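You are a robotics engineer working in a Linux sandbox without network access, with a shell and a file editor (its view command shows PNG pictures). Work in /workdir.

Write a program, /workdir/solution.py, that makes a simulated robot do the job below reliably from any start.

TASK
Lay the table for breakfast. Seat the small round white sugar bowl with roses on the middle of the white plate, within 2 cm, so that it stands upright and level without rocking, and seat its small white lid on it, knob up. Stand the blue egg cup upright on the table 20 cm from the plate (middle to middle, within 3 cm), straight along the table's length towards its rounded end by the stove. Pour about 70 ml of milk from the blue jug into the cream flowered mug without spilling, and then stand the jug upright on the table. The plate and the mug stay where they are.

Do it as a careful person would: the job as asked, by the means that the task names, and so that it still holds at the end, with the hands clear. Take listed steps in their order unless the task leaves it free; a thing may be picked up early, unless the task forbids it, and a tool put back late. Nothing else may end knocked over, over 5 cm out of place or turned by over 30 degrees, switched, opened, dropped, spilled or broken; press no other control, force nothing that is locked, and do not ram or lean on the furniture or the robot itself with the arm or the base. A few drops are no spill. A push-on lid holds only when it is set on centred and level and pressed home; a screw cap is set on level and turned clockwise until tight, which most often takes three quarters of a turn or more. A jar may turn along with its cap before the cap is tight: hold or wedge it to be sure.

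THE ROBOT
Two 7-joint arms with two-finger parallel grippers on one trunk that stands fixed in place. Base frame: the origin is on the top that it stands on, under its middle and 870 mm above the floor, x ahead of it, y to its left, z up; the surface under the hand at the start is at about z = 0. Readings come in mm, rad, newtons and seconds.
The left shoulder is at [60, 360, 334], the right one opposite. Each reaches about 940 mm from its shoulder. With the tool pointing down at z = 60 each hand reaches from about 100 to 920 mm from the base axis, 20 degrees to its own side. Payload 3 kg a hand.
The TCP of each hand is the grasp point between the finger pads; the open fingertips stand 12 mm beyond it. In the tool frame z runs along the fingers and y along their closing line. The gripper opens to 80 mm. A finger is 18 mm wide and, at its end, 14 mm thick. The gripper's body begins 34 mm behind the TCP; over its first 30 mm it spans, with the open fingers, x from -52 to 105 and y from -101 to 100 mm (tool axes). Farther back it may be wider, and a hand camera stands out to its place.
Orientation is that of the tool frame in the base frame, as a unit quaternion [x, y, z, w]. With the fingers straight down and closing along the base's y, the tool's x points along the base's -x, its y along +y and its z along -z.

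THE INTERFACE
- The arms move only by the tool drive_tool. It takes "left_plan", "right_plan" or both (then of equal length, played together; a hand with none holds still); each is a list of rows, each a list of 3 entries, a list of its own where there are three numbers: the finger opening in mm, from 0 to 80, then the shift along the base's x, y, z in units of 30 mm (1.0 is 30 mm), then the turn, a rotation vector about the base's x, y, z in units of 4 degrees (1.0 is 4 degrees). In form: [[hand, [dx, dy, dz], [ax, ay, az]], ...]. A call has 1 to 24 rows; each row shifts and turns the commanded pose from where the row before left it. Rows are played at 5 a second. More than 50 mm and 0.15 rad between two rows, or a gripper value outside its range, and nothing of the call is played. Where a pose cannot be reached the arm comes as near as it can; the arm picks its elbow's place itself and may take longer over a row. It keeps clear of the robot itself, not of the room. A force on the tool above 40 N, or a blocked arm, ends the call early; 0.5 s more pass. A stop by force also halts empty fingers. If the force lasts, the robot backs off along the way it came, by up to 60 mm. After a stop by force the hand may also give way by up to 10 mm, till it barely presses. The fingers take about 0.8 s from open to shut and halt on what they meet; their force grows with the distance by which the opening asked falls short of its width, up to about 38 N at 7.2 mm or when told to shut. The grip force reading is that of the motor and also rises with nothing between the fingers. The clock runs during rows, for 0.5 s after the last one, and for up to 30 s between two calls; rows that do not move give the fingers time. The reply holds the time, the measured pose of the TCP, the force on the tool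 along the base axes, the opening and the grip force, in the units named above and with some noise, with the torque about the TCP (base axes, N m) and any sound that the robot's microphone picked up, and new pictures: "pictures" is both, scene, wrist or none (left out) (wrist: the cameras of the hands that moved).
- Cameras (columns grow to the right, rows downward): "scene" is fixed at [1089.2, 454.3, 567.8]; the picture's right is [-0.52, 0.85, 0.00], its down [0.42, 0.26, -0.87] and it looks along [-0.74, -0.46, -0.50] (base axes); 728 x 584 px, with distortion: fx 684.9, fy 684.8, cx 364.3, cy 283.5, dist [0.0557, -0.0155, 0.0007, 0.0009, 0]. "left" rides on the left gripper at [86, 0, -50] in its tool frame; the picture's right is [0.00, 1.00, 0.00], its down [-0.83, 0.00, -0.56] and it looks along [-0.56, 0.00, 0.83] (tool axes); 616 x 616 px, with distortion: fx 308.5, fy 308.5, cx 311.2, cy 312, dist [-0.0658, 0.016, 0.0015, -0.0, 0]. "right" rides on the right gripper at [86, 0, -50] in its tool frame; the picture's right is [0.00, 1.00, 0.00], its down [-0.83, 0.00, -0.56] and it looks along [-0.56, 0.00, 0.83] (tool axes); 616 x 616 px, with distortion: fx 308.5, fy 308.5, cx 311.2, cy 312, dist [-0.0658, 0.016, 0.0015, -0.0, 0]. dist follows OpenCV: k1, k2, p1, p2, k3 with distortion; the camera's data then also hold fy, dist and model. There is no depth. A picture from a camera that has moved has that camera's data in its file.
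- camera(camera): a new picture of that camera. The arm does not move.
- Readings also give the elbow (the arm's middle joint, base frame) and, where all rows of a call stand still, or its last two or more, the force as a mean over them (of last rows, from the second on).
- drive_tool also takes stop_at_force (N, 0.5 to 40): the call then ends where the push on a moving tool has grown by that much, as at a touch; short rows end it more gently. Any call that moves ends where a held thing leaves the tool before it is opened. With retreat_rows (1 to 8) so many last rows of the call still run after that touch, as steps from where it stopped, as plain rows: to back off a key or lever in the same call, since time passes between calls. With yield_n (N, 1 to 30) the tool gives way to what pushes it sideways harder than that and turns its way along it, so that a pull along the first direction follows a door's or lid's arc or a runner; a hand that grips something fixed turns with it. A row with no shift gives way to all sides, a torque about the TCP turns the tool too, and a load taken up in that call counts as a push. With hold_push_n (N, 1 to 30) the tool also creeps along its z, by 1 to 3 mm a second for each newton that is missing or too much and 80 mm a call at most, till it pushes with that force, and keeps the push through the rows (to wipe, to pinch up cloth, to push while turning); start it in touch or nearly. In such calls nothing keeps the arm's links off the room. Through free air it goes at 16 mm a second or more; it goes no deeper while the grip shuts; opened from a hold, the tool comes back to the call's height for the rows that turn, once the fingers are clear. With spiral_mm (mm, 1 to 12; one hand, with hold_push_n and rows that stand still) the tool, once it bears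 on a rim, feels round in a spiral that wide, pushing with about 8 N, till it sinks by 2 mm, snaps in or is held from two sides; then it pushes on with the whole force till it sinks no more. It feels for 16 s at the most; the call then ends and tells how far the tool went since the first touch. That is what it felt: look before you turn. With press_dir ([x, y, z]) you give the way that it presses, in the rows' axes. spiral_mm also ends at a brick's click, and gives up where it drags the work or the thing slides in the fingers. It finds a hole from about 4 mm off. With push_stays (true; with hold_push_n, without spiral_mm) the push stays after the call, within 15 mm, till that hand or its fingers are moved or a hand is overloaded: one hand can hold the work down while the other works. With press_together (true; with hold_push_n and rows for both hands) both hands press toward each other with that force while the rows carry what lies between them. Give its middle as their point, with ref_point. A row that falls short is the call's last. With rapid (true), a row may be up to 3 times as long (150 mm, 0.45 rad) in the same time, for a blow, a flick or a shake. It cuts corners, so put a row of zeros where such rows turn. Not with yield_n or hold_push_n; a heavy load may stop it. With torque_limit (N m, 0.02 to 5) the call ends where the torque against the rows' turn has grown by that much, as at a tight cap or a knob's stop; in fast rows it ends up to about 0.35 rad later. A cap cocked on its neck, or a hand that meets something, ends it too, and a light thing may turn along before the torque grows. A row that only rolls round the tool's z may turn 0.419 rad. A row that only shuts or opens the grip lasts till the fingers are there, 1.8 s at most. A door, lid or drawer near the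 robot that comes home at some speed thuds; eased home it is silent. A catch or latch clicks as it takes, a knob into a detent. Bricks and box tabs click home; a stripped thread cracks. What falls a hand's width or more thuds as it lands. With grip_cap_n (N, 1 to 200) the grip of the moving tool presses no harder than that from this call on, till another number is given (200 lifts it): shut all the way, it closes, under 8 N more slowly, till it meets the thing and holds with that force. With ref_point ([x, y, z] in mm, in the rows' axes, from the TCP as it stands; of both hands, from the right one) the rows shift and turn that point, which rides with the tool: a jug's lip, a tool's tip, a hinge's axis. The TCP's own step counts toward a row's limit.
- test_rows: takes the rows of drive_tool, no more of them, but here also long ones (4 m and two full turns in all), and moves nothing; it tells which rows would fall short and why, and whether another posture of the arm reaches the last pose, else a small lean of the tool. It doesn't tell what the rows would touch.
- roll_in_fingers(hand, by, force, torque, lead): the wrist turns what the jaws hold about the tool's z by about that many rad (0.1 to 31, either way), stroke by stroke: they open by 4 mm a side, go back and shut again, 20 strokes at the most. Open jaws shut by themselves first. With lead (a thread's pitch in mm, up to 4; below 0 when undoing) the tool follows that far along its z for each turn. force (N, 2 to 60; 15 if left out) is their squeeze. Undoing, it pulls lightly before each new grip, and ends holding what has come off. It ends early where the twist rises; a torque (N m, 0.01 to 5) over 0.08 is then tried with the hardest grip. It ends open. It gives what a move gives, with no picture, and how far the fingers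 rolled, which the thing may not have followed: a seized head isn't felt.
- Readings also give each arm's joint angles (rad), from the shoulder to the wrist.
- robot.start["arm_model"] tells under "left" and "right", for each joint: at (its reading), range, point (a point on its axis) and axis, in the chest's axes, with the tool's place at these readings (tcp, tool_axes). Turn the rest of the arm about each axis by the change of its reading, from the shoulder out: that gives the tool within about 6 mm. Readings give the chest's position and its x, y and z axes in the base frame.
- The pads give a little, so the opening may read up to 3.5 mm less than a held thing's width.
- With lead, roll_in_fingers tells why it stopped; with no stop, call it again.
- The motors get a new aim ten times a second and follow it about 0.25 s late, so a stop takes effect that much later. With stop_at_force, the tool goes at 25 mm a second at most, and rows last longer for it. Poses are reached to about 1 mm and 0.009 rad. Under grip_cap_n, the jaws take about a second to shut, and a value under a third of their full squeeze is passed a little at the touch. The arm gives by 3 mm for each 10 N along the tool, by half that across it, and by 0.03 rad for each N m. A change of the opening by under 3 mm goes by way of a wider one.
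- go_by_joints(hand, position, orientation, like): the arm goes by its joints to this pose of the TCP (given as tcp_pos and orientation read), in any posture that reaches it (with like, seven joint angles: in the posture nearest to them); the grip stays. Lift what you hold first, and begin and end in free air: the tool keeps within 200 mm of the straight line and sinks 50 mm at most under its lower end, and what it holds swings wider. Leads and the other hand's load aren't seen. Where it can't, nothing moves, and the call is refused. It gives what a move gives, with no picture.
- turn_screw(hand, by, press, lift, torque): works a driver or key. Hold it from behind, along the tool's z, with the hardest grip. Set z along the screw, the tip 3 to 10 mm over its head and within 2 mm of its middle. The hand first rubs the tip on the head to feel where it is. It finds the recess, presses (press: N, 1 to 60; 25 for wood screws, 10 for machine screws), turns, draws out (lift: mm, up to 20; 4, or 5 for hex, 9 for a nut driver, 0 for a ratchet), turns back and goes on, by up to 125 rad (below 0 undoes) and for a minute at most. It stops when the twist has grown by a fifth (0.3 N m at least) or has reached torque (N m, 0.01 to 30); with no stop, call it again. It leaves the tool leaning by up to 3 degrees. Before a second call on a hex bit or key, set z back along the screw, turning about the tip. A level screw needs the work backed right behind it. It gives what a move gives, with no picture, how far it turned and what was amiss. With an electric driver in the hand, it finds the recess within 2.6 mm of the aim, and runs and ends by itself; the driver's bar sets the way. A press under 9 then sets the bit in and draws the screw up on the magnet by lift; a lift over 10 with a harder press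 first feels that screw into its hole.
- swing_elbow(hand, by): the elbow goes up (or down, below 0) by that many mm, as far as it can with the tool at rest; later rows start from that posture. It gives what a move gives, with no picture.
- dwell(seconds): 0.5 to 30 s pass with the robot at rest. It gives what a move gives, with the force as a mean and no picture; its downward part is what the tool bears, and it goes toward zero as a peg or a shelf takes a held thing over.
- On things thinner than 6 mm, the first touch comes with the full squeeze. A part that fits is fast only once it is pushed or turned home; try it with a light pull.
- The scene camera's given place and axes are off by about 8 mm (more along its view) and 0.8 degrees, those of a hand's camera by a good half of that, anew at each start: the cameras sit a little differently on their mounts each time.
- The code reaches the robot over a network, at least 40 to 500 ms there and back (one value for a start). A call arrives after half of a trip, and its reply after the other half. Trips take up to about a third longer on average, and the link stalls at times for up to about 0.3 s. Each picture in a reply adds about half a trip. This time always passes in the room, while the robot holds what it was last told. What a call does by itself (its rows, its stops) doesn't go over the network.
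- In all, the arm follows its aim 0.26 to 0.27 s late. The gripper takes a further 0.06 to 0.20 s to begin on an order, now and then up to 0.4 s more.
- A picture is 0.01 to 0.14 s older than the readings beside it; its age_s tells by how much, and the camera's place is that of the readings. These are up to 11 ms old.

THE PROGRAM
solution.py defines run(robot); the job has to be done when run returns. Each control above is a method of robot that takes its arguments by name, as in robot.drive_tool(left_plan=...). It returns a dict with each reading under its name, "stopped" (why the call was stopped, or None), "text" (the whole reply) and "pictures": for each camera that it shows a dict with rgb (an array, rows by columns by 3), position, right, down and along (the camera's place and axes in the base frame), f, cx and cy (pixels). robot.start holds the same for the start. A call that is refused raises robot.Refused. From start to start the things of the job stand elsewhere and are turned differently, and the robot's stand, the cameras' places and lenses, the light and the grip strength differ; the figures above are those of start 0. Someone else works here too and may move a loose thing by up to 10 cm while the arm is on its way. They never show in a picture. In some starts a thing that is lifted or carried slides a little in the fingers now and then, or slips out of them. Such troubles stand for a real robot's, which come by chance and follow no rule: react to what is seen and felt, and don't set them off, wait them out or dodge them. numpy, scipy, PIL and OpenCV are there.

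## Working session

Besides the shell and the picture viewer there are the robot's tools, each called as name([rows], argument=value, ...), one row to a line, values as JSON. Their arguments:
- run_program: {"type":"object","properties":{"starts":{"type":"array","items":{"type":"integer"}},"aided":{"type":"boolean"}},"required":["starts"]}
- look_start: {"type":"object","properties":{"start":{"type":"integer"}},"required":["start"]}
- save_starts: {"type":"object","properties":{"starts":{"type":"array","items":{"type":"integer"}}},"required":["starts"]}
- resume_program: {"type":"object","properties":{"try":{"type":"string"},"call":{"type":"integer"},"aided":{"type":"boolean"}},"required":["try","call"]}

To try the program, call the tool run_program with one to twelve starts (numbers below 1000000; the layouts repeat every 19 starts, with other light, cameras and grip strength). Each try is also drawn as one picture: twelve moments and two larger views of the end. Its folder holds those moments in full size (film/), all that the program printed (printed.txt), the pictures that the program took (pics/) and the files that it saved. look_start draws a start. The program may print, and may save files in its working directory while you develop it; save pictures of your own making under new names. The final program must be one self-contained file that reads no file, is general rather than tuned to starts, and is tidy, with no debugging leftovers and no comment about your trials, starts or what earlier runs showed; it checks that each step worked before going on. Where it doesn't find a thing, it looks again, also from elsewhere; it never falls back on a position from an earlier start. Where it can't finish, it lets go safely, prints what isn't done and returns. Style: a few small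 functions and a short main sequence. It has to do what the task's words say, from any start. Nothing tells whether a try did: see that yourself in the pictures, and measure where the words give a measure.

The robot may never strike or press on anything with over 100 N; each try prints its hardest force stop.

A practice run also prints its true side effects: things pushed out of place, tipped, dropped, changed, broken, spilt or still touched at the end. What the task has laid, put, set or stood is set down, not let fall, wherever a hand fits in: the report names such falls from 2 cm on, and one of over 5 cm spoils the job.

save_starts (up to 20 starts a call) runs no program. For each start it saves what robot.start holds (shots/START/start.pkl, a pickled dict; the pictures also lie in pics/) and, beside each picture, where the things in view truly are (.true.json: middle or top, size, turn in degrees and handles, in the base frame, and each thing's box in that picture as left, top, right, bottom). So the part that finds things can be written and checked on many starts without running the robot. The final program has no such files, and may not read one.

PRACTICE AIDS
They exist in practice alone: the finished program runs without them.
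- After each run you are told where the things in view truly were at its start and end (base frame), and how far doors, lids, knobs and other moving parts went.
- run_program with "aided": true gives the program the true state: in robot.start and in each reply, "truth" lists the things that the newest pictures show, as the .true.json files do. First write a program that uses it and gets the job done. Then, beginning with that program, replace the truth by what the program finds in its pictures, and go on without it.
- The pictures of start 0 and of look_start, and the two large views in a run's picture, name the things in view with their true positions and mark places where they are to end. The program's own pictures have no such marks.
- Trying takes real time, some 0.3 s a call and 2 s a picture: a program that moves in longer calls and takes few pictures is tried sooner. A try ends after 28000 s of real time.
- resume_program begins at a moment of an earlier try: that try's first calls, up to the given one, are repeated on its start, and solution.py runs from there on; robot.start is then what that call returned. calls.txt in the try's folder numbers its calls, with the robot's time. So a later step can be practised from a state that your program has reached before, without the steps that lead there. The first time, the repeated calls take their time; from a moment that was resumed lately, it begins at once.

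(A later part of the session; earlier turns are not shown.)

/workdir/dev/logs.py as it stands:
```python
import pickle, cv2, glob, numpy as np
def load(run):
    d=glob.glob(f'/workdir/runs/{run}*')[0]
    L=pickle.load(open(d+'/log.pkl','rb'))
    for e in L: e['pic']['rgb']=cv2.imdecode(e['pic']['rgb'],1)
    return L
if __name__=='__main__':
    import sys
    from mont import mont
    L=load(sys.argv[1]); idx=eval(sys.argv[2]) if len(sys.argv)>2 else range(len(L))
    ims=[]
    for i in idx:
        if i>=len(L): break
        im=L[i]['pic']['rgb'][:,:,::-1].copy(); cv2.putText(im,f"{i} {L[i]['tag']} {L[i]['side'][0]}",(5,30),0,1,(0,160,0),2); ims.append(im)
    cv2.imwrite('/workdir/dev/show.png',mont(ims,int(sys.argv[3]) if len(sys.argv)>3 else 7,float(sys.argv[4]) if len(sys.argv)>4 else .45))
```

run_program(starts=[33,36,21,29,23,25], aided=true)

```text
start 33: the program ran to its end; ended at 346 s after 162 calls; force stops 0; side effects: none; picture: runs/021_start33/film.png
truly, at the start (base frame, mm): rose sugar bowl middle [339.0, -373.0, 39.0], turned -150.0 degrees; side plate top [177.0, -27.0, 6.0], turned 180.0 degrees; sugar bowl lid middle [286.0, -237.0, 21.0], turned 154.0 degrees; egg cup middle [391.0, -74.0, 31.0], turned 111.0 degrees; work table top [200.0, -40.0, 0.0], turned 180.0 degrees; milk jug middle [17.0, 215.0, 50.0], turned -133.0 degrees; flowered mug middle [393.0, 184.0, 32.0], turned -48.0 degrees
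truly, at the end (base frame, mm): rose sugar bowl middle [178.0, -27.0, 45.0], turned -149.0 degrees; sugar bowl lid middle [178.0, -27.0, 102.0], turned 154.0 degrees; egg cup middle [176.0, -227.0, 31.0], turned 111.0 degrees; work table top [200.0, -40.0, 0.0], turned 180.0 degrees; milk jug middle [396.0, -20.0, 50.0], turned -88.0 degrees; flowered mug middle [393.0, 184.0, 32.0], turned -48.0 degrees; side plate middle [177.0, -27.0, 10.0], turned 180.0 degrees
bowl put_route t 26.2 19.5 options 70 -> #0 left score 1.00 lean 0 spin 180 turn 0 bend 0 goal [177. -27.   6.]
   grip 72.4 20.2 [-0.6, 1.4, -0.3] None
   held bowl in tool [-0.1 -0.5 27.5] tilt 0 yaw 180 w 72.4 z 80
   held bowl in tool [-0.1  0.2 28. ] tilt 0 yaw 181 w 72.4 z 207
   held bowl in tool [-0.4  0.7 27.9] tilt 0 yaw 180 w 72.4 z 107
   contact bowl 1.6
lid put_route t 55.6 19.5 options 102 -> #0 left score 1.00 lean 0 spin 180 turn 0 bend 0 goal [178. -27.  81.]
   grip 3.4 21.2 [-0.4, -0.6, 0.3] None
   held lid in tool [ 0.2  0.4 20.7] tilt 0 yaw 180 w 3.4 z 57
   held lid in tool [ 0.5 -0.5 20.7] tilt 0 yaw 180 w 3.4 z 198
   held lid in tool [ 0.   0.5 20.5] tilt 0 yaw 180 w 3.4 z 156
   contact lid -0.2
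cup put_route t 86.0 19.5 options 83 -> #0 left score 0.60 lean 33 spin -90 turn 0 bend 0 goal [ 177. -227.    0.]
   grip 48.6 20.4 [-0.1, -0.4, -0.5] None
   held cup in tool [ 8.3  0.2 15.9] tilt 0 yaw 90 w 48.6 z 64
   held cup in tool [ 7.8 -0.2 15.9] tilt 1 yaw 90 w 48.6 z 191
   held cup in tool [ 7.5  0.2 15.6] tilt 1 yaw 90 w 48.6 z 83
   contact cup -1.0
jug pour_route t 110.4 19.5 options 0 -> None
jug put_route t 117.5 122.5 options 7 -> #6 right score -0.35 lean 33 spin -150 turn 45 bend 0 goal [400   0   0]
   grip 60.8 19.7 [1.4, -1.9, 0.1] None
   held jug in tool [30.4  9.2 24.5] tilt 0 yaw 331 w 60.7 z 102
   held jug in tool [30.7  9.9 24.1] tilt 2 yaw 330 w 60.9 z 227
   held jug in tool [30.7  9.5 23.6] tilt 1 yaw 330 w 60.4 z 122
   contact jug 0.3
jug pour_route t 157.0 154.1 options 8 -> #0 left score 0.87 lean 20 spin 50 turn 0 bend 0 goal [380. 198.   0.]
   grip 6.5 29.2 [0.5, -0.4, -0.3] None
   held jug in tool [-22.   13.3  29.4] tilt 1 yaw 129 w 6.1 z 101
   held jug in tool [-21.9  12.6  29.6] tilt 0 yaw 129 w 6.1 z 224
   held jug in tool [-21.2  13.6  29.8] tilt 36 yaw 134 w 6.1 z 149
   tilt 40.0 -9.9
   tilt 44.0 0.0
   tilt 48.0 1.0
   tilt 52.0 -12.9
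   tilt 56.0 4.0
   tilt 60.0 2.0
   tilt 64.0 15.8
   tilt 68.0 62.4
   tilt 69.1 54.5
   tilt 71.2 72.3
   after 66.33663366336633 full 3.58
   contact jug wall 0.4
The table is laid.

start 36: the program ran to its end; ended at 180 s after 158 calls; force stops 0; side effects: none; picture: runs/021_start36/film.png
truly, at the start (base frame, mm): rose sugar bowl middle [25.0, -152.0, 39.0], turned -45.0 degrees; side plate top [164.0, 34.0, 6.0], turned -180.0 degrees; sugar bowl lid middle [336.0, -136.0, 21.0], turned -163.0 degrees; egg cup middle [436.0, 90.0, 31.0], turned -141.0 degrees; milk jug middle [254.0, 499.0, 50.0], turned 72.0 degrees; flowered mug middle [471.0, 387.0, 32.0], turned -55.0 degrees; side plate middle [164.0, 34.0, 10.0], turned -180.0 degrees
truly, at the end (base frame, mm): rose sugar bowl middle [25.0, -152.0, 39.0], turned -45.0 degrees; side plate top [164.0, 34.0, 6.0], turned -180.0 degrees; sugar bowl lid middle [336.0, -136.0, 21.0], turned -163.0 degrees; egg cup middle [436.0, 90.0, 31.0], turned -141.0 degrees; work table top [200.0, 60.0, 0.0], turned -180.0 degrees; milk jug middle [254.0, 499.0, 50.0], turned 72.0 degrees; flowered mug middle [471.0, 387.0, 32.0], turned -55.0 degrees
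bowl put_route t 15.9 25.9 options 29 -> None
Setback: no arm can take the bowl there
bowl put_route t 44.2 53.9 options 29 -> None
Setback: no arm can take the bowl there
bowl put_route t 72.1 81.9 options 29 -> None
Setback: no arm can take the bowl there
bowl put_route t 100.7 110.5 options 29 -> None
Setback: no arm can take the bowl there
bowl put_route t 129.4 139.1 options 29 -> None
Setback: no arm can take the bowl there
bowl put_route t 159.2 169.6 options 29 -> None
Setback: no arm can take the bowl there
Not done

start 21: the program ran to its end; ended at 313 s after 155 calls; force stops 0; side effects: none; picture: runs/021_start21/film.png
truly, at the start (base frame, mm): rose sugar bowl middle [214.0, -600.0, 39.0], turned -136.0 degrees; side plate top [275.0, -380.0, 6.0], turned -180.0 degrees; sugar bowl lid middle [412.0, -590.0, 21.0], turned 22.0 degrees; egg cup middle [525.0, -354.0, 31.0], turned -78.0 degrees; work table top [250.0, -190.0, 0.0], turned -180.0 degrees; milk jug middle [74.0, -139.0, 50.0], turned -11.0 degrees; flowered mug middle [458.0, -88.0, 32.0], turned -35.0 degrees
truly, at the end (base frame, mm): rose sugar bowl middle [274.0, -380.0, 45.0], turned -179.0 degrees; side plate top [275.0, -380.0, 6.0], turned -180.0 degrees; sugar bowl lid middle [269.0, -380.0, 104.0], turned -8.0 degrees; egg cup middle [275.0, -580.0, 31.0], turned -78.0 degrees; work table top [250.0, -190.0, 0.0], turned -180.0 degrees; milk jug middle [77.0, -143.0, 50.0], turned -12.0 degrees; flowered mug middle [458.0, -88.0, 32.0], turned -35.0 degrees; side plate middle [275.0, -380.0, 10.0], turned -180.0 degrees
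bowl put_route t 14.7 25.2 options 24 -> #0 right score 0.37 lean 33 spin 180 turn 135 bend 0 goal [ 275. -380.    6.]
Setback: the bowl is not where it was
bowl put_route t 40.0 51.8 options 25 -> #0 right score 0.42 lean 33 spin -0 turn -45 bend 0 goal [ 275. -380.    6.]
   grip 74.7 23.3 [-0.1, 0.6, 0.2] None
   held bowl in tool [-12.5   0.2  23.9] tilt 0 yaw 0 w 74.7 z 81
   held bowl in tool [-12.9   0.1  23.8] tilt 0 yaw 0 w 74.7 z 205
   held bowl in tool [-12.5   0.2  24.2] tilt 1 yaw 359 w 74.7 z 107
   contact bowl 0.8
lid put_route t 40.0 79.0 options 37 -> #0 right score 0.40 lean 33 spin 150 turn 0 bend 0 goal [ 274. -380.   81.]
   grip 8.8 23.2 [0.5, 0.6, 1.4] None
   held lid in tool [-7.   0.5 21.7] tilt 1 yaw 180 w 3.5 z 56
   held lid in tool [-6.7  0.4 20.7] tilt 0 yaw 180 w 3.5 z 196
   held lid in tool [-7.5  0.4 21.4] tilt 1 yaw 180 w 3.5 z 158
   contact lid 4.1
cup put_route t 40.0 106.9 options 69 -> #0 right score 0.93 lean 15 spin 180 turn 0 bend 0 goal [ 275. -580.    0.]
   grip 48.3 22.9 [0.8, 0.5, -0.7] None
   held cup in tool [-3.7 -0.3 18.2] tilt 1 yaw 180 w 48.3 z 64
   held cup in tool [-4.1  0.8 17.9] tilt 1 yaw 180 w 48.3 z 189
   held cup in tool [-3.8  0.6 18. ] tilt 0 yaw 180 w 48.3 z 85
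   contact cup -0.1
jug pour_route t 138.9 135.1 options 1 -> #0 left score 0.36 lean 20 spin 50 turn -60 bend 0 goal [442. -77.   0.]
   grip 6.0 22.7 [-1.6, 0.0, 0.3] None
   held jug in tool [-21.5  12.   30.9] tilt 2 yaw 129 w 6.0 z 100
   held jug in tool [-21.4  12.4  30.8] tilt 2 yaw 129 w 6.0 z 224
   held jug in tool [-22.   12.3  31.4] tilt 37 yaw 133 w 6.0 z 148
   tilt 40.0 -3.0
   tilt 44.0 -2.0
   tilt 48.0 -5.0
   tilt 52.0 -11.9
   tilt 56.0 4.0
   tilt 60.0 0.0
   tilt 64.0 20.8
   tilt 68.0 35.6
   tilt 72.0 69.3
   after 69.30693069306929 full 3.55
   contact jug wall 1.9
The table is laid.

start 29: the program ran to its end; ended at 323 s after 199 calls; force stops 0; side effects: milk jug tipped; spilled 118 ml or g; milk jug was dropped, not set down; something was spilt; picture: runs/021_start29/film.png
truly, at the start (base frame, mm): rose sugar bowl middle [93.0, -196.0, 39.0], turned -142.0 degrees; side plate top [291.0, 54.0, 6.0], turned -180.0 degrees; sugar bowl lid middle [386.0, -328.0, 21.0], turned -105.0 degrees; egg cup middle [542.0, -71.0, 31.0], turned -52.0 degrees; work table top [250.0, 110.0, 0.0], turned -180.0 degrees; milk jug middle [439.0, 403.0, 50.0], turned 100.0 degrees; flowered mug middle [553.0, 142.0, 32.0], turned -36.0 degrees
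truly, at the end (base frame, mm): rose sugar bowl middle [290.0, 53.0, 45.0], turned -147.0 degrees; side plate top [291.0, 54.0, 6.0], turned -180.0 degrees; sugar bowl lid middle [291.0, 53.0, 102.0], turned -101.0 degrees; egg cup middle [291.0, -145.0, 31.0], turned -52.0 degrees; work table top [250.0, 110.0, 0.0], turned -180.0 degrees; milk jug middle [345.0, 449.0, 29.0], turned 53.0 degrees; flowered mug middle [553.0, 142.0, 32.0], turned -36.0 degrees
bowl put_route t 27.6 21.6 options 13 -> #0 left score 0.19 lean 33 spin -155 turn 0 bend 0 goal [291.  54.   6.]
   grip 75.8 22.6 [0.7, -1.4, 2.8] None
   held bowl in tool [13.3  0.4 24.4] tilt 1 yaw 155 w 75.8 z 80
   held bowl in tool [13.   0.6 24. ] tilt 1 yaw 155 w 75.8 z 204
   held bowl in tool [12.4  1.1 26.4] tilt 2 yaw 151 w 74.3 z 107
   contact bowl 2.7
lid put_route t 63.9 21.6 options 108 -> #0 left score 1.00 lean 0 spin 180 turn 0 bend 0 goal [290.  53.  81.]
   grip 0.1 18.6 [0.2, 0.8, -0.5] None
Setback: the fingers did not close on the lid as they should
lid put_route t 88.8 103.1 options 100 -> #0 right score 1.00 lean 0 spin -120 turn 0 bend 0 goal [290.  53.  81.]
   grip 15.1 22.8 [-0.1, 0.4, 0.7] None
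   held lid in tool [-0.5 -0.5 18.9] tilt 1 yaw 120 w 15.1 z 56
   held lid in tool [-0.6 -0.9 18.9] tilt 0 yaw 120 w 15.1 z 199
   held lid in tool [-0.3 -0.5 19.1] tilt 0 yaw 124 w 14.8 z 156
   contact lid -1.8
cup put_route t 142.4 139.2 options 156 -> #0 left score 1.00 lean 0 spin 180 turn 0 bend 0 goal [ 291. -146.    0.]
   grip 48.7 22.6 [-0.1, 0.5, 0.0] None
   held cup in tool [ 1.2 -0.2 19.3] tilt 1 yaw 180 w 48.7 z 64
   held cup in tool [ 1.1  0.  18.1] tilt 0 yaw 180 w 48.7 z 190
   held cup in tool [ 1.1 -0.3 18.3] tilt 0 yaw 180 w 48.7 z 84
   contact cup -0.4
jug pour_route t 173.7 139.2 options 4 -> #0 left score 0.87 lean 20 spin -50 turn 0 bend 0 goal [537. 153.   0.]
   grip 6.5 23.4 [1.5, -0.9, 1.3] None
   held jug in tool [-22.  -13.4  29.3] tilt 1 yaw 229 w 6.5 z 100
Setback: the left arm stopped: stopped in row 10 (left hand): the held thing left the tool; the commanded pose is now the measured one
jug pour_route t 210.7 206.9 options 4 -> #0 left score 0.87 lean 20 spin -50 turn 0 bend 0 goal [537. 153.   0.]
Setback: the fingers met something over the jug
jug pour_route t 243.9 240.5 options 4 -> #0 left score 0.87 lean 20 spin -50 turn 0 bend 0 goal [537. 153.   0.]
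Setback: the fingers met something over the jug
jug pour_route t 277.3 273.6 options 4 -> #0 left score 0.87 lean 20 spin -50 turn 0 bend 0 goal [537. 153.   0.]
Setback: the fingers met something over the jug
jug pour_route t 312.2 308.7 options 4 -> #0 left score 0.87 lean 20 spin -50 turn 0 bend 0 goal [537. 153.   0.]
Setback: the fingers met something over the jug
Not done

start 23: the program ran to its end; ended at 356 s after 157 calls; force stops 0; side effects: none; picture: runs/021_start23/film.png
truly, at the start (base frame, mm): rose sugar bowl middle [166.0, 77.0, 39.0], turned -97.0 degrees; side plate top [290.0, 301.0, 6.0], turned -180.0 degrees; sugar bowl lid middle [523.0, 45.0, 21.0], turned -100.0 degrees; egg cup middle [524.0, 195.0, 31.0], turned 125.0 degrees; work table top [250.0, 110.0, 0.0], turned -180.0 degrees; milk jug middle [52.0, 616.0, 50.0], turned -8.0 degrees; flowered mug middle [446.0, 620.0, 32.0], turned 4.0 degrees
truly, at the end (base frame, mm): rose sugar bowl middle [289.0, 302.0, 45.0], turned -52.0 degrees; sugar bowl lid middle [288.0, 301.0, 102.0], turned -101.0 degrees; egg cup middle [288.0, 103.0, 31.0], turned 125.0 degrees; milk jug middle [459.0, 72.0, 50.0], turned -11.0 degrees; flowered mug middle [446.0, 620.0, 32.0], turned 4.0 degrees; side plate middle [290.0, 301.0, 10.0], turned 180.0 degrees
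bowl put_route t 14.6 28.2 options 73 -> #0 right score 0.97 lean 0 spin -0 turn 45 bend 0 goal [290. 301.   6.]
   grip 72.8 23.6 [0.8, 0.1, 0.2] None
   held bowl in tool [ 0.4 -0.4 27.4] tilt 0 yaw 0 w 72.8 z 79
   held bowl in tool [ 0.5  0.  27.7] tilt 0 yaw 0 w 72.8 z 206
   held bowl in tool [ 0.3 -0.1 27.5] tilt 0 yaw 1 w 72.8 z 108
   contact bowl 1.4
lid put_route t 14.6 64.5 options 119 -> #1 right score 1.00 lean 0 spin -60 turn 0 bend 0 goal [289. 302.  81.]
   grip 14.8 24.2 [-0.1, 0.1, 1.7] None
   held lid in tool [ 1.4 -0.  20.7] tilt 1 yaw 59 w 14.8 z 56
   held lid in tool [ 1.1  0.4 20.9] tilt 1 yaw 60 w 14.8 z 198
   held lid in tool [ 0.4 -0.9 20.6] tilt 1 yaw 59 w 14.8 z 157
   contact lid 0.2
cup put_route t 14.6 100.5 options 137 -> #0 right score 1.00 lean 0 spin 180 turn 0 bend 0 goal [290. 101.   0.]
   grip 48.0 24.1 [0.3, 0.0, -0.3] None
   held cup in tool [-1.5  0.2 18.3] tilt 0 yaw 180 w 48.0 z 65
   held cup in tool [-1.7 -0.5 18.1] tilt 0 yaw 180 w 48.0 z 190
   held cup in tool [-1.3  0.1 17.7] tilt 1 yaw 180 w 48.0 z 85
   contact cup -0.8
jug pour_route t 14.6 127.4 options 0 -> None
jug put_route t 137.0 133.6 options 8 -> #0 left score 0.11 lean 33 spin 30 turn 0 bend 130 goal [440  80   0]
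   grip 60.5 23.7 [0.1, -0.6, 3.6] None
   held jug in tool [-31.5  -9.1  23.4] tilt 0 yaw 149 w 60.5 z 103
   held jug in tool [-31.8  -8.8  23.7] tilt 0 yaw 149 w 60.5 z 226
   held jug in tool [-31.1  -8.9  23.4] tilt 1 yaw 149 w 60.5 z 122
   contact jug -0.0
jug pour_route t 171.8 133.6 options 4 -> #0 left score 0.87 lean 20 spin 50 turn 0 bend 0 goal [427. 619.   0.]
   grip 6.4 23.5 [0.1, -0.4, 1.3] None
   held jug in tool [-20.8  12.1  29.6] tilt 1 yaw 127 w 6.3 z 101
   held jug in tool [-20.8  11.7  29.1] tilt 0 yaw 128 w 6.3 z 225
   held jug in tool [-21.4  12.6  29.6] tilt 36 yaw 131 w 6.3 z 147
   tilt 40.0 -7.9
   tilt 44.0 1.0
   tilt 48.0 -11.9
   tilt 52.0 6.9
   tilt 56.0 5.0
   tilt 60.0 -1.0
   tilt 64.0 19.8
   tilt 68.0 34.7
   tilt 72.0 71.3
   after 74.25742574257426 full 3.6
   contact jug wall 0.1
The table is laid.

start 25: the program ran to its end; ended at 409 s after 257 calls; force stops 0; side effects: none; picture: runs/021_start25/film.png
truly, at the start (base frame, mm): rose sugar bowl middle [244.0, 457.0, 39.0], turned -124.0 degrees; side plate top [478.0, -44.0, 6.0], turned 0.0 degrees; sugar bowl lid middle [407.0, 341.0, 21.0], turned 103.0 degrees; egg cup middle [335.0, -42.0, 31.0], turned 170.0 degrees; work table top [250.0, -10.0, 0.0], turned 0.0 degrees; milk jug middle [509.0, -324.0, 50.0], turned 145.0 degrees; flowered mug middle [256.0, -389.0, 32.0], turned -125.0 degrees; side plate middle [478.0, -44.0, 10.0], turned 0.0 degrees
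truly, at the end (base frame, mm): rose sugar bowl middle [478.0, -45.0, 45.0], turned -124.0 degrees; sugar bowl lid middle [479.0, -45.0, 102.0], turned 105.0 degrees; egg cup middle [477.0, 155.0, 31.0], turned 169.0 degrees; work table top [250.0, -10.0, 0.0], turned 0.0 degrees; milk jug middle [227.0, 88.0, 50.0], turned 144.0 degrees; flowered mug middle [256.0, -389.0, 32.0], turned -125.0 degrees; side plate middle [478.0, -44.0, 10.0], turned 0.0 degrees
.5 z 84
   contact cup -0.9
jug pour_route t 166.9 98.1 options 0 -> None
jug put_route t 173.5 176.1 options 55 -> #0 right score 1.00 lean 0 spin 180 turn 0 bend 0 goal [240  80   0]
   grip 61.0 19.4 [-1.0, -0.7, 1.3] None
   held jug in tool [15.4 -0.5 36.8] tilt 1 yaw 0 w 61.0 z 104
   held jug in tool [15.1 -0.6 36.6] tilt 1 yaw 0 w 61.0 z 226
   held jug in tool [15.7  0.  37.6] tilt 1 yaw 0 w 61.0 z 124
   contact jug -0.3
jug pour_route t 173.5 203.8 options 0 -> None
Setback: no arm can pour from the jug
jug pour_route t 216.3 225.1 options 0 -> None
jug put_route t 216.3 232.0 options 58 -> #0 right score 1.00 lean 0 spin 180 turn 0 bend 0 goal [240  80   0]
   grip 61.1 19.3 [0.5, 0.3, 1.2] None
   held jug in tool [16.5  0.5 37.1] tilt 0 yaw 0 w 61.1 z 102
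   held jug in tool [16.7  0.6 37.9] tilt 1 yaw 0 w 61.1 z 228
   held jug in tool [16.4  0.2 37.5] tilt 1 yaw 0 w 61.1 z 122
   contact jug -0.1
jug pour_route t 216.3 253.8 options 0 -> None
Setback: no arm can pour from the jug
jug pour_route t 266.8 274.4 options 0 -> None
jug put_route t 266.8 281.6 options 58 -> #0 right score 1.00 lean 0 spin 180 turn 0 bend 0 goal [240  80   0]
   grip 61.1 19.8 [-0.5, -0.7, 0.0] None
   held jug in tool [16.5 -0.1 36.8] tilt 1 yaw 0 w 61.1 z 103
   held jug in tool [16.6 -0.5 37.1] tilt 1 yaw 0 w 61.1 z 227
   held jug in tool [16.3 -0.4 37.7] tilt 1 yaw 0 w 61.1 z 124
   contact jug -0.2
jug pour_route t 266.8 303.2 options 0 -> None
Setback: no arm can pour from the jug
jug pour_route t 316.2 325.2 options 0 -> None
jug put_route t 316.2 332.3 options 58 -> #0 right score 1.00 lean 0 spin 180 turn 0 bend 0 goal [240  80   0]
   grip 60.8 19.6 [-0.5, 0.0, -0.2] None
   held jug in tool [17.4 -0.6 37.5] tilt 1 yaw 359 w 60.8 z 102
   held jug in tool [17.2  0.3 37.2] tilt 0 yaw 0 w 60.8 z 228
   held jug in tool [16.7 -0.3 36.6] tilt 0 yaw 0 w 60.8 z 122
   contact jug -0.3
jug pour_route t 316.2 354.4 options 0 -> None
Setback: no arm can pour from the jug
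jug pour_route t 367.7 376.2 options 0 -> None
jug put_route t 367.7 384.0 options 58 -> #0 right score 1.00 lean 0 spin 180 turn 0 bend 0 goal [240  80   0]
   grip 61.0 19.5 [-0.2, 0.2, 0.3] None
   held jug in tool [16.7  0.4 36.8] tilt 0 yaw 0 w 61.0 z 102
   held jug in tool [16.3  0.7 37.4] tilt 0 yaw 0 w 61.0 z 227
   held jug in tool [16.4 -0.  37.7] tilt 0 yaw 0 w 61.0 z 123
   contact jug -0.1
jug pour_route t 367.7 407.0 options 0 -> None
Setback: no arm can pour from the jug
Not done
```

```bash
cd /workdir
awk '{printf "%s:%s%s ", $1,$2,substr($4,1,2)}' runs/021_start29/calls.txt | cut -c1-1500; ls runs/021_start29/film; python dev/logs.py 021_start29 "range(6,40)" 7 .46
```

```text
1:2.4go 2:4.8go 3:5.0ca 4:7.9go 5:8.1ca 6:10.2go 7:10.4ca 8:13.2go 9:13.4ca 10:16.3go 11:16.6ca 12:18.7go 13:18.9ca 14:21.6go 15:27.6go 16:27.8te 17:29.5dr 18:29.7ca 19:31.4dr 20:34.7dr 21:36.5dr 22:38.1dr 23:38.4ca 24:44.1dr 25:45.0dr 26:45.2ca 27:45.6ca 28:48.4dr 29:48.7ca 30:51.1dr 31:52.3dr 32:54.2dr 33:54.4ca 34:56.3dr 35:57.2dr 36:63.9go 37:64.2te 38:66.1dr 39:66.3ca 40:68.0dr 41:70.5dr 42:71.8dr 43:74.2dr 44:75.7dr 45:76.6dr 46:80.3go 47:80.6ca 48:83.5go 49:83.7ca 50:85.8go 51:86.1ca 52:88.8go 53:89.0ca 54:91.9go 55:92.1ca 56:94.3go 57:94.5ca 58:97.2go 59:103.1go 60:103.3te 61:105.3dr 62:105.5ca 63:107.1dr 64:109.7dr 65:111.0dr 66:112.8dr 67:113.0ca 68:118.7dr 69:120.8dr 70:121.1ca 71:121.4ca 72:123.4dr 73:123.6ca 74:126.2dr 75:127.5dr 76:129.5dr 77:129.7ca 78:131.6dr 79:133.2dr 80:139.2go 81:142.4go 82:142.6te 83:144.3dr 84:144.6ca 85:146.2dr 86:148.8dr 87:150.7dr 88:152.2dr 89:152.4ca 90:157.7dr 91:157.9ca 92:160.4dr 93:160.7ca 94:163.4dr 95:164.7dr 96:166.6dr 97:166.8ca 98:168.7dr 99:169.6dr 100:173.7go 101:173.9te 102:175.4dr 103:175.6ca 104:177.3dr 105:179.9dr 106:181.0dr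 107:182.5dr 108:182.7ca 109:185.5dr 110:187.1dr 111:188.0dr 112:190.2go 113:190.4ca 114:193.3go 115:193.5ca 116:195.6go 117:195.8ca 118:198.6go 119:198.8ca 120:201.6go 121:201.8ca 122:203.9go 123:204.1ca 124:206.9go 125:210.7go 126:210.9te 127:212.6dr 128:212.8ca 129:214.6dr 130:216.0dr 131:218.2dr 132:219.5dr 133:220.4dr 134:223.4go 135:223.6ca 136:226.6go 137:226.8ca 138:229.1go 139:229.3ca 140
00_0s.png
01_19s.png
02_44s.png
03_71s.png
04_89s.png
05_110s.png
06_133s.png
07_160s.png
08_190s.png
09_241s.png
10_283s.png
11_323s.png
```

View /workdir/dev/show.png

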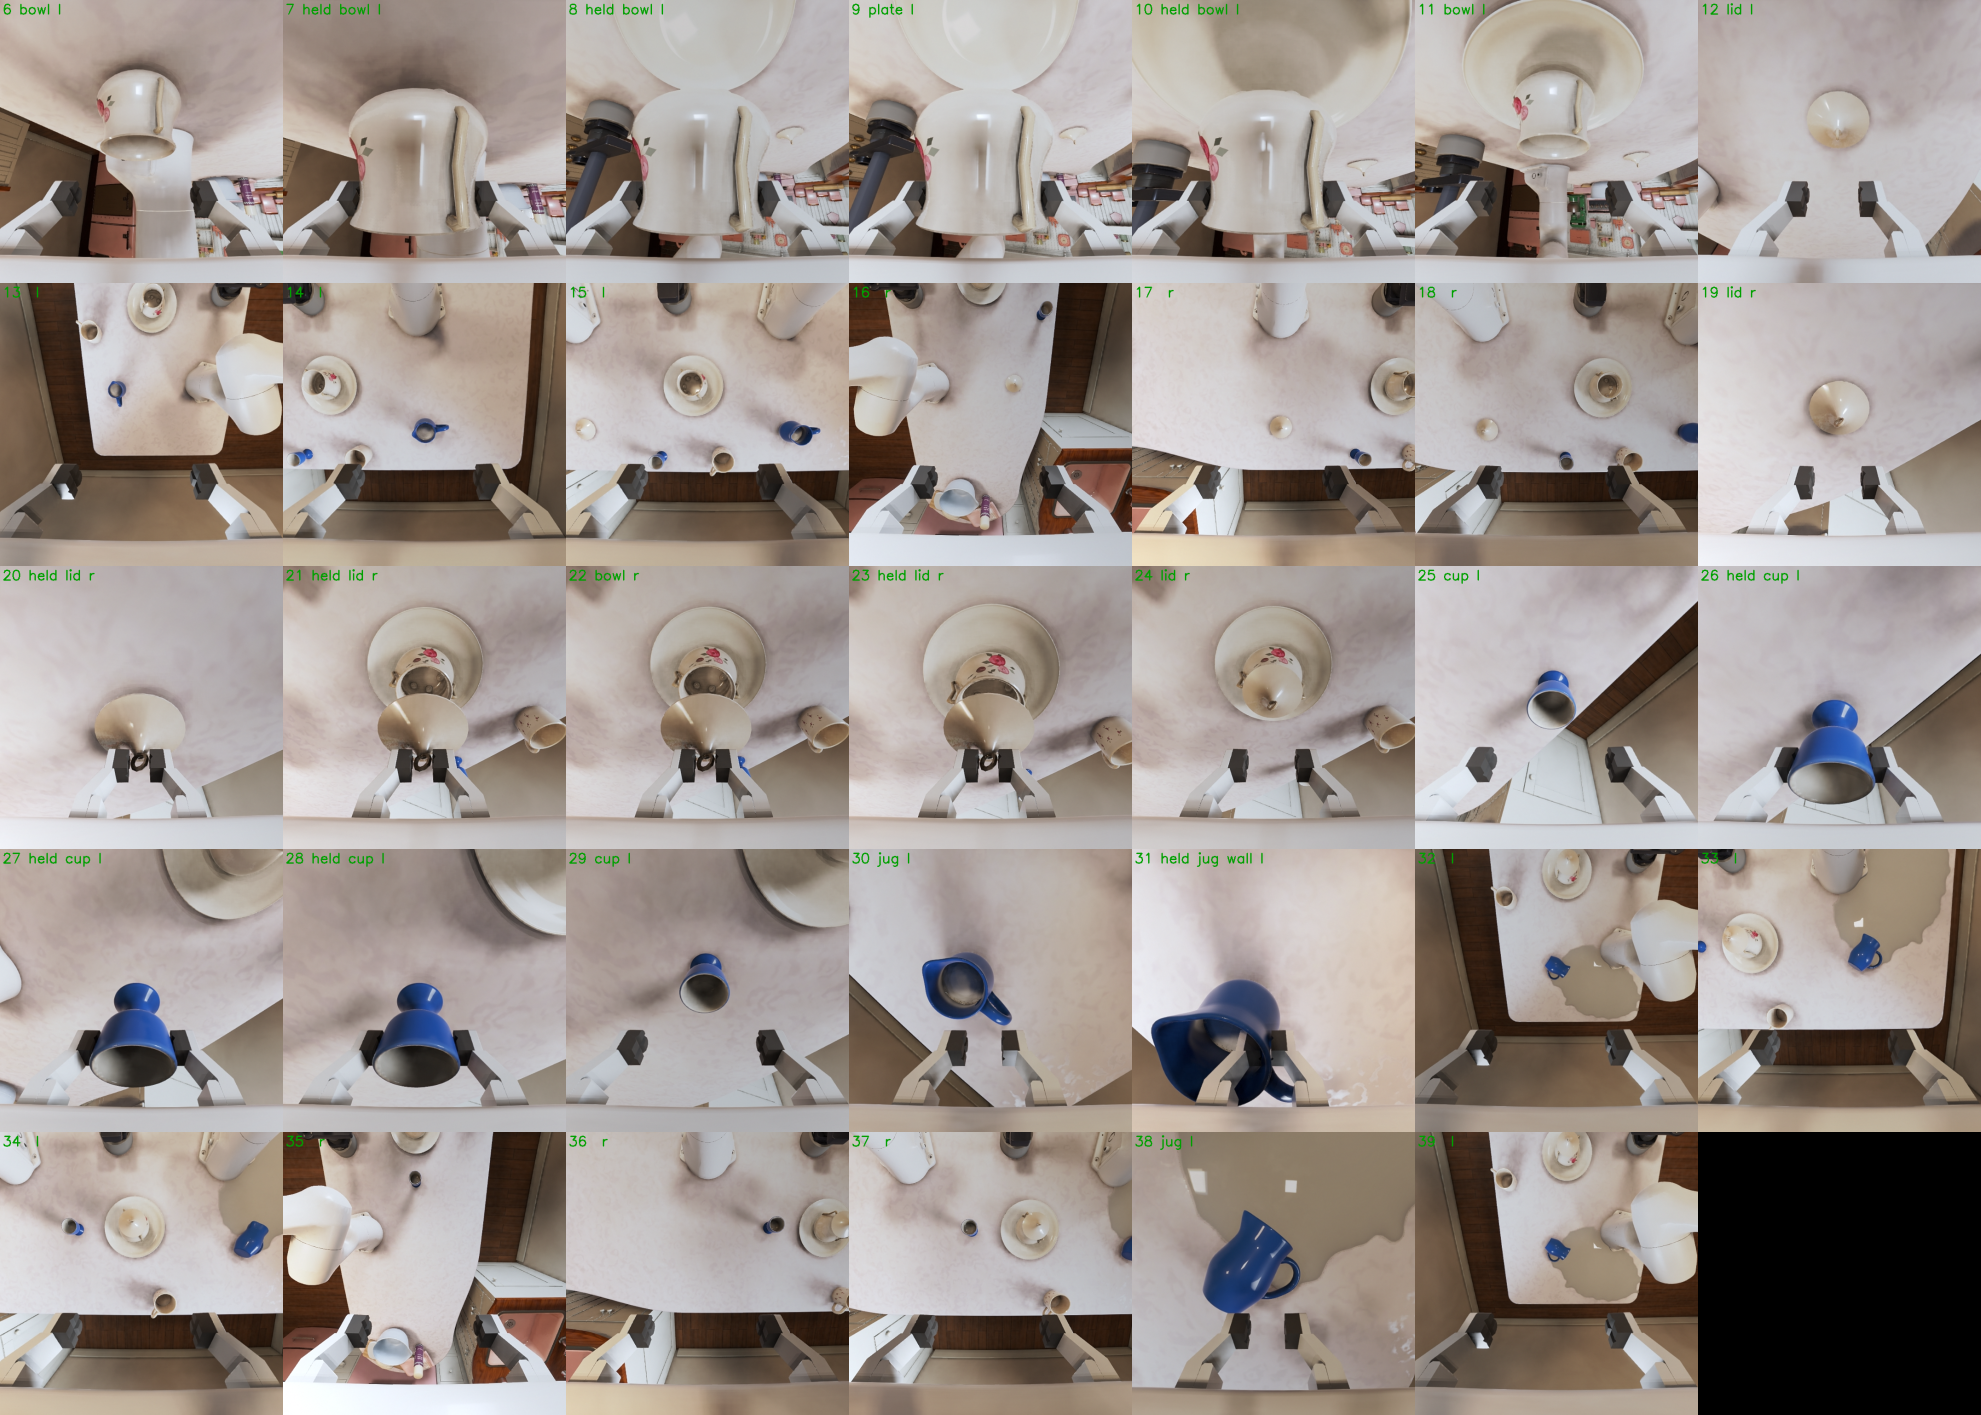

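View /workdir/runs/021_start29/film.png

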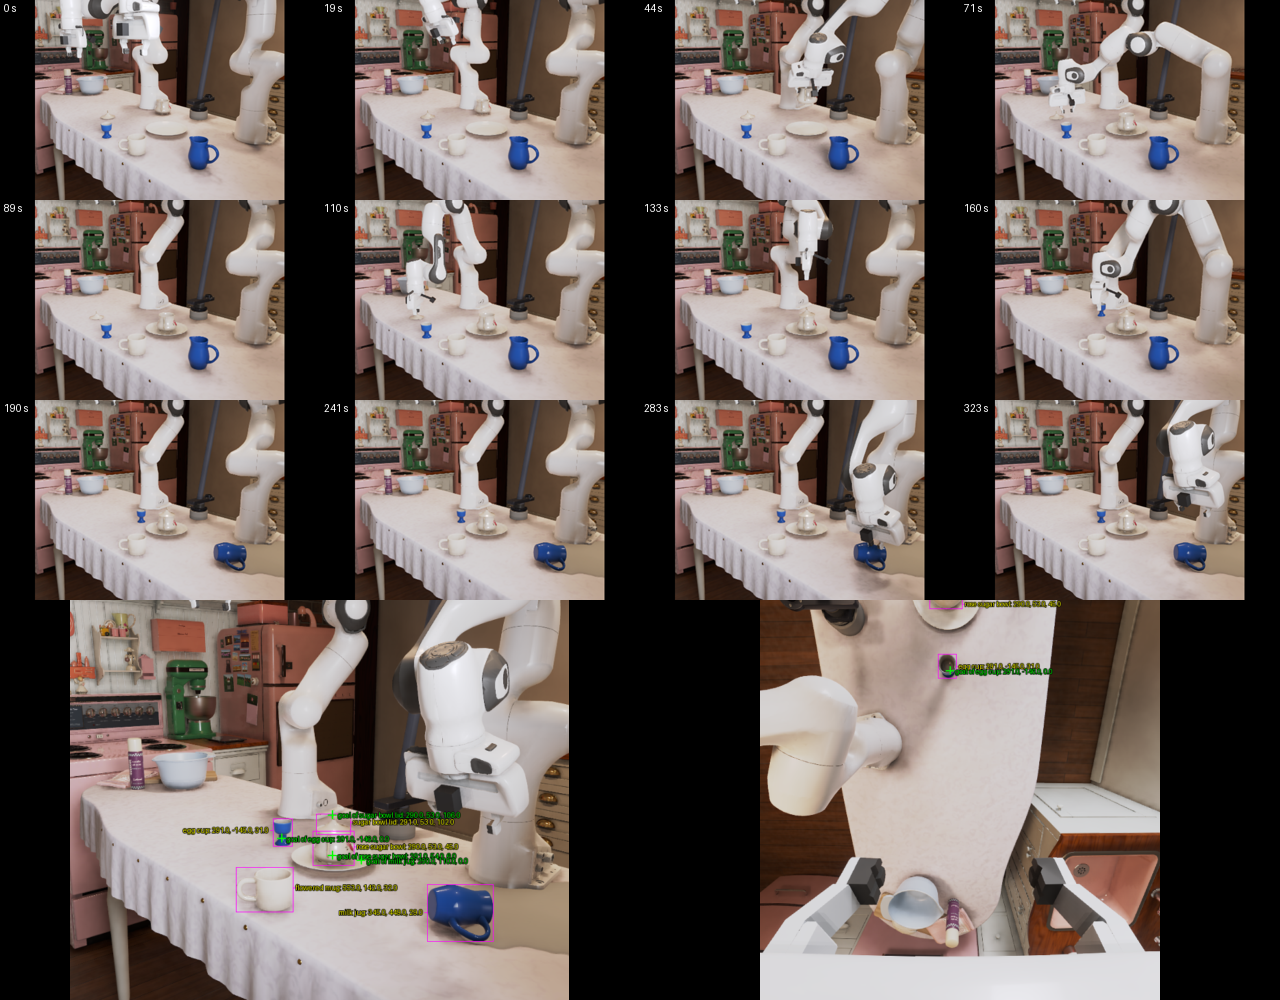

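```bash
cd /workdir; ls; wc -l src/* dev/*; cat dev/mk.sh; ls runs
```

```text
__pycache__
dev
pics
runs
shots
solution.py
src
start0
     203 src/a_motion.py
     101 src/b_plan.py
     196 src/d_job.py
      55 dev/aid.py
      63 dev/base.py
    5981 dev/c_bowl.png
    5364 dev/c_cup.png
    4914 dev/c_jug.png
    7582 dev/c_lid.png
    7040 dev/c_mug.png
      19 dev/crops.py
      21 dev/e1.py
      37 dev/e2.py
      34 dev/e3.py
      22 dev/e4.py
      19 dev/e5.py
      11 dev/e6.py
      27 dev/kin.py
      18 dev/lay.py
      15 dev/logs.py
   14462 dev/m1.png
   10598 dev/m2.png
       9 dev/mk.sh
      18 dev/mont.py
       3 dev/off_r0.npy
      22 dev/plan_test.py
   17434 dev/show.png
      14 dev/show.py
      20 dev/t1.py
      21 dev/t2.py
      16 dev/t3.py
      20 dev/t4.py
      11 dev/tab.py
      45 dev/vis0.py
      20 dev/why.py
   74435 total
#!/bin/bash
# mk.sh truth|log|final
cd /workdir
case $1 in
truth) (cat src/a_motion.py src/b_plan.py src/c_see.py src/d_job.py 2>/dev/null; echo "USE_TRUTH=True"; cat dev/aid.py) > solution.py;;
log) (cat src/a_motion.py src/b_plan.py src/c_see.py src/d_job.py; echo "USE_TRUTH=False"; cat dev/aid.py) > solution.py;;
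final) cat src/a_motion.py src/b_plan.py src/c_see.py src/d_job.py > solution.py;;
esac
python -m py_compile solution.py && wc -l solution.py; date
002_start6
003_start0
004_start0
005_start0
006_start0
007_start18
008_start18
009_start6
010_start6
011_start6
012_start0
013_start0
014_start6
015_start0
016_start0
017_start0
018_start14
019_start7
020_start7
021_start21
021_start23
021_start25
021_start29
021_start33
021_start36
```

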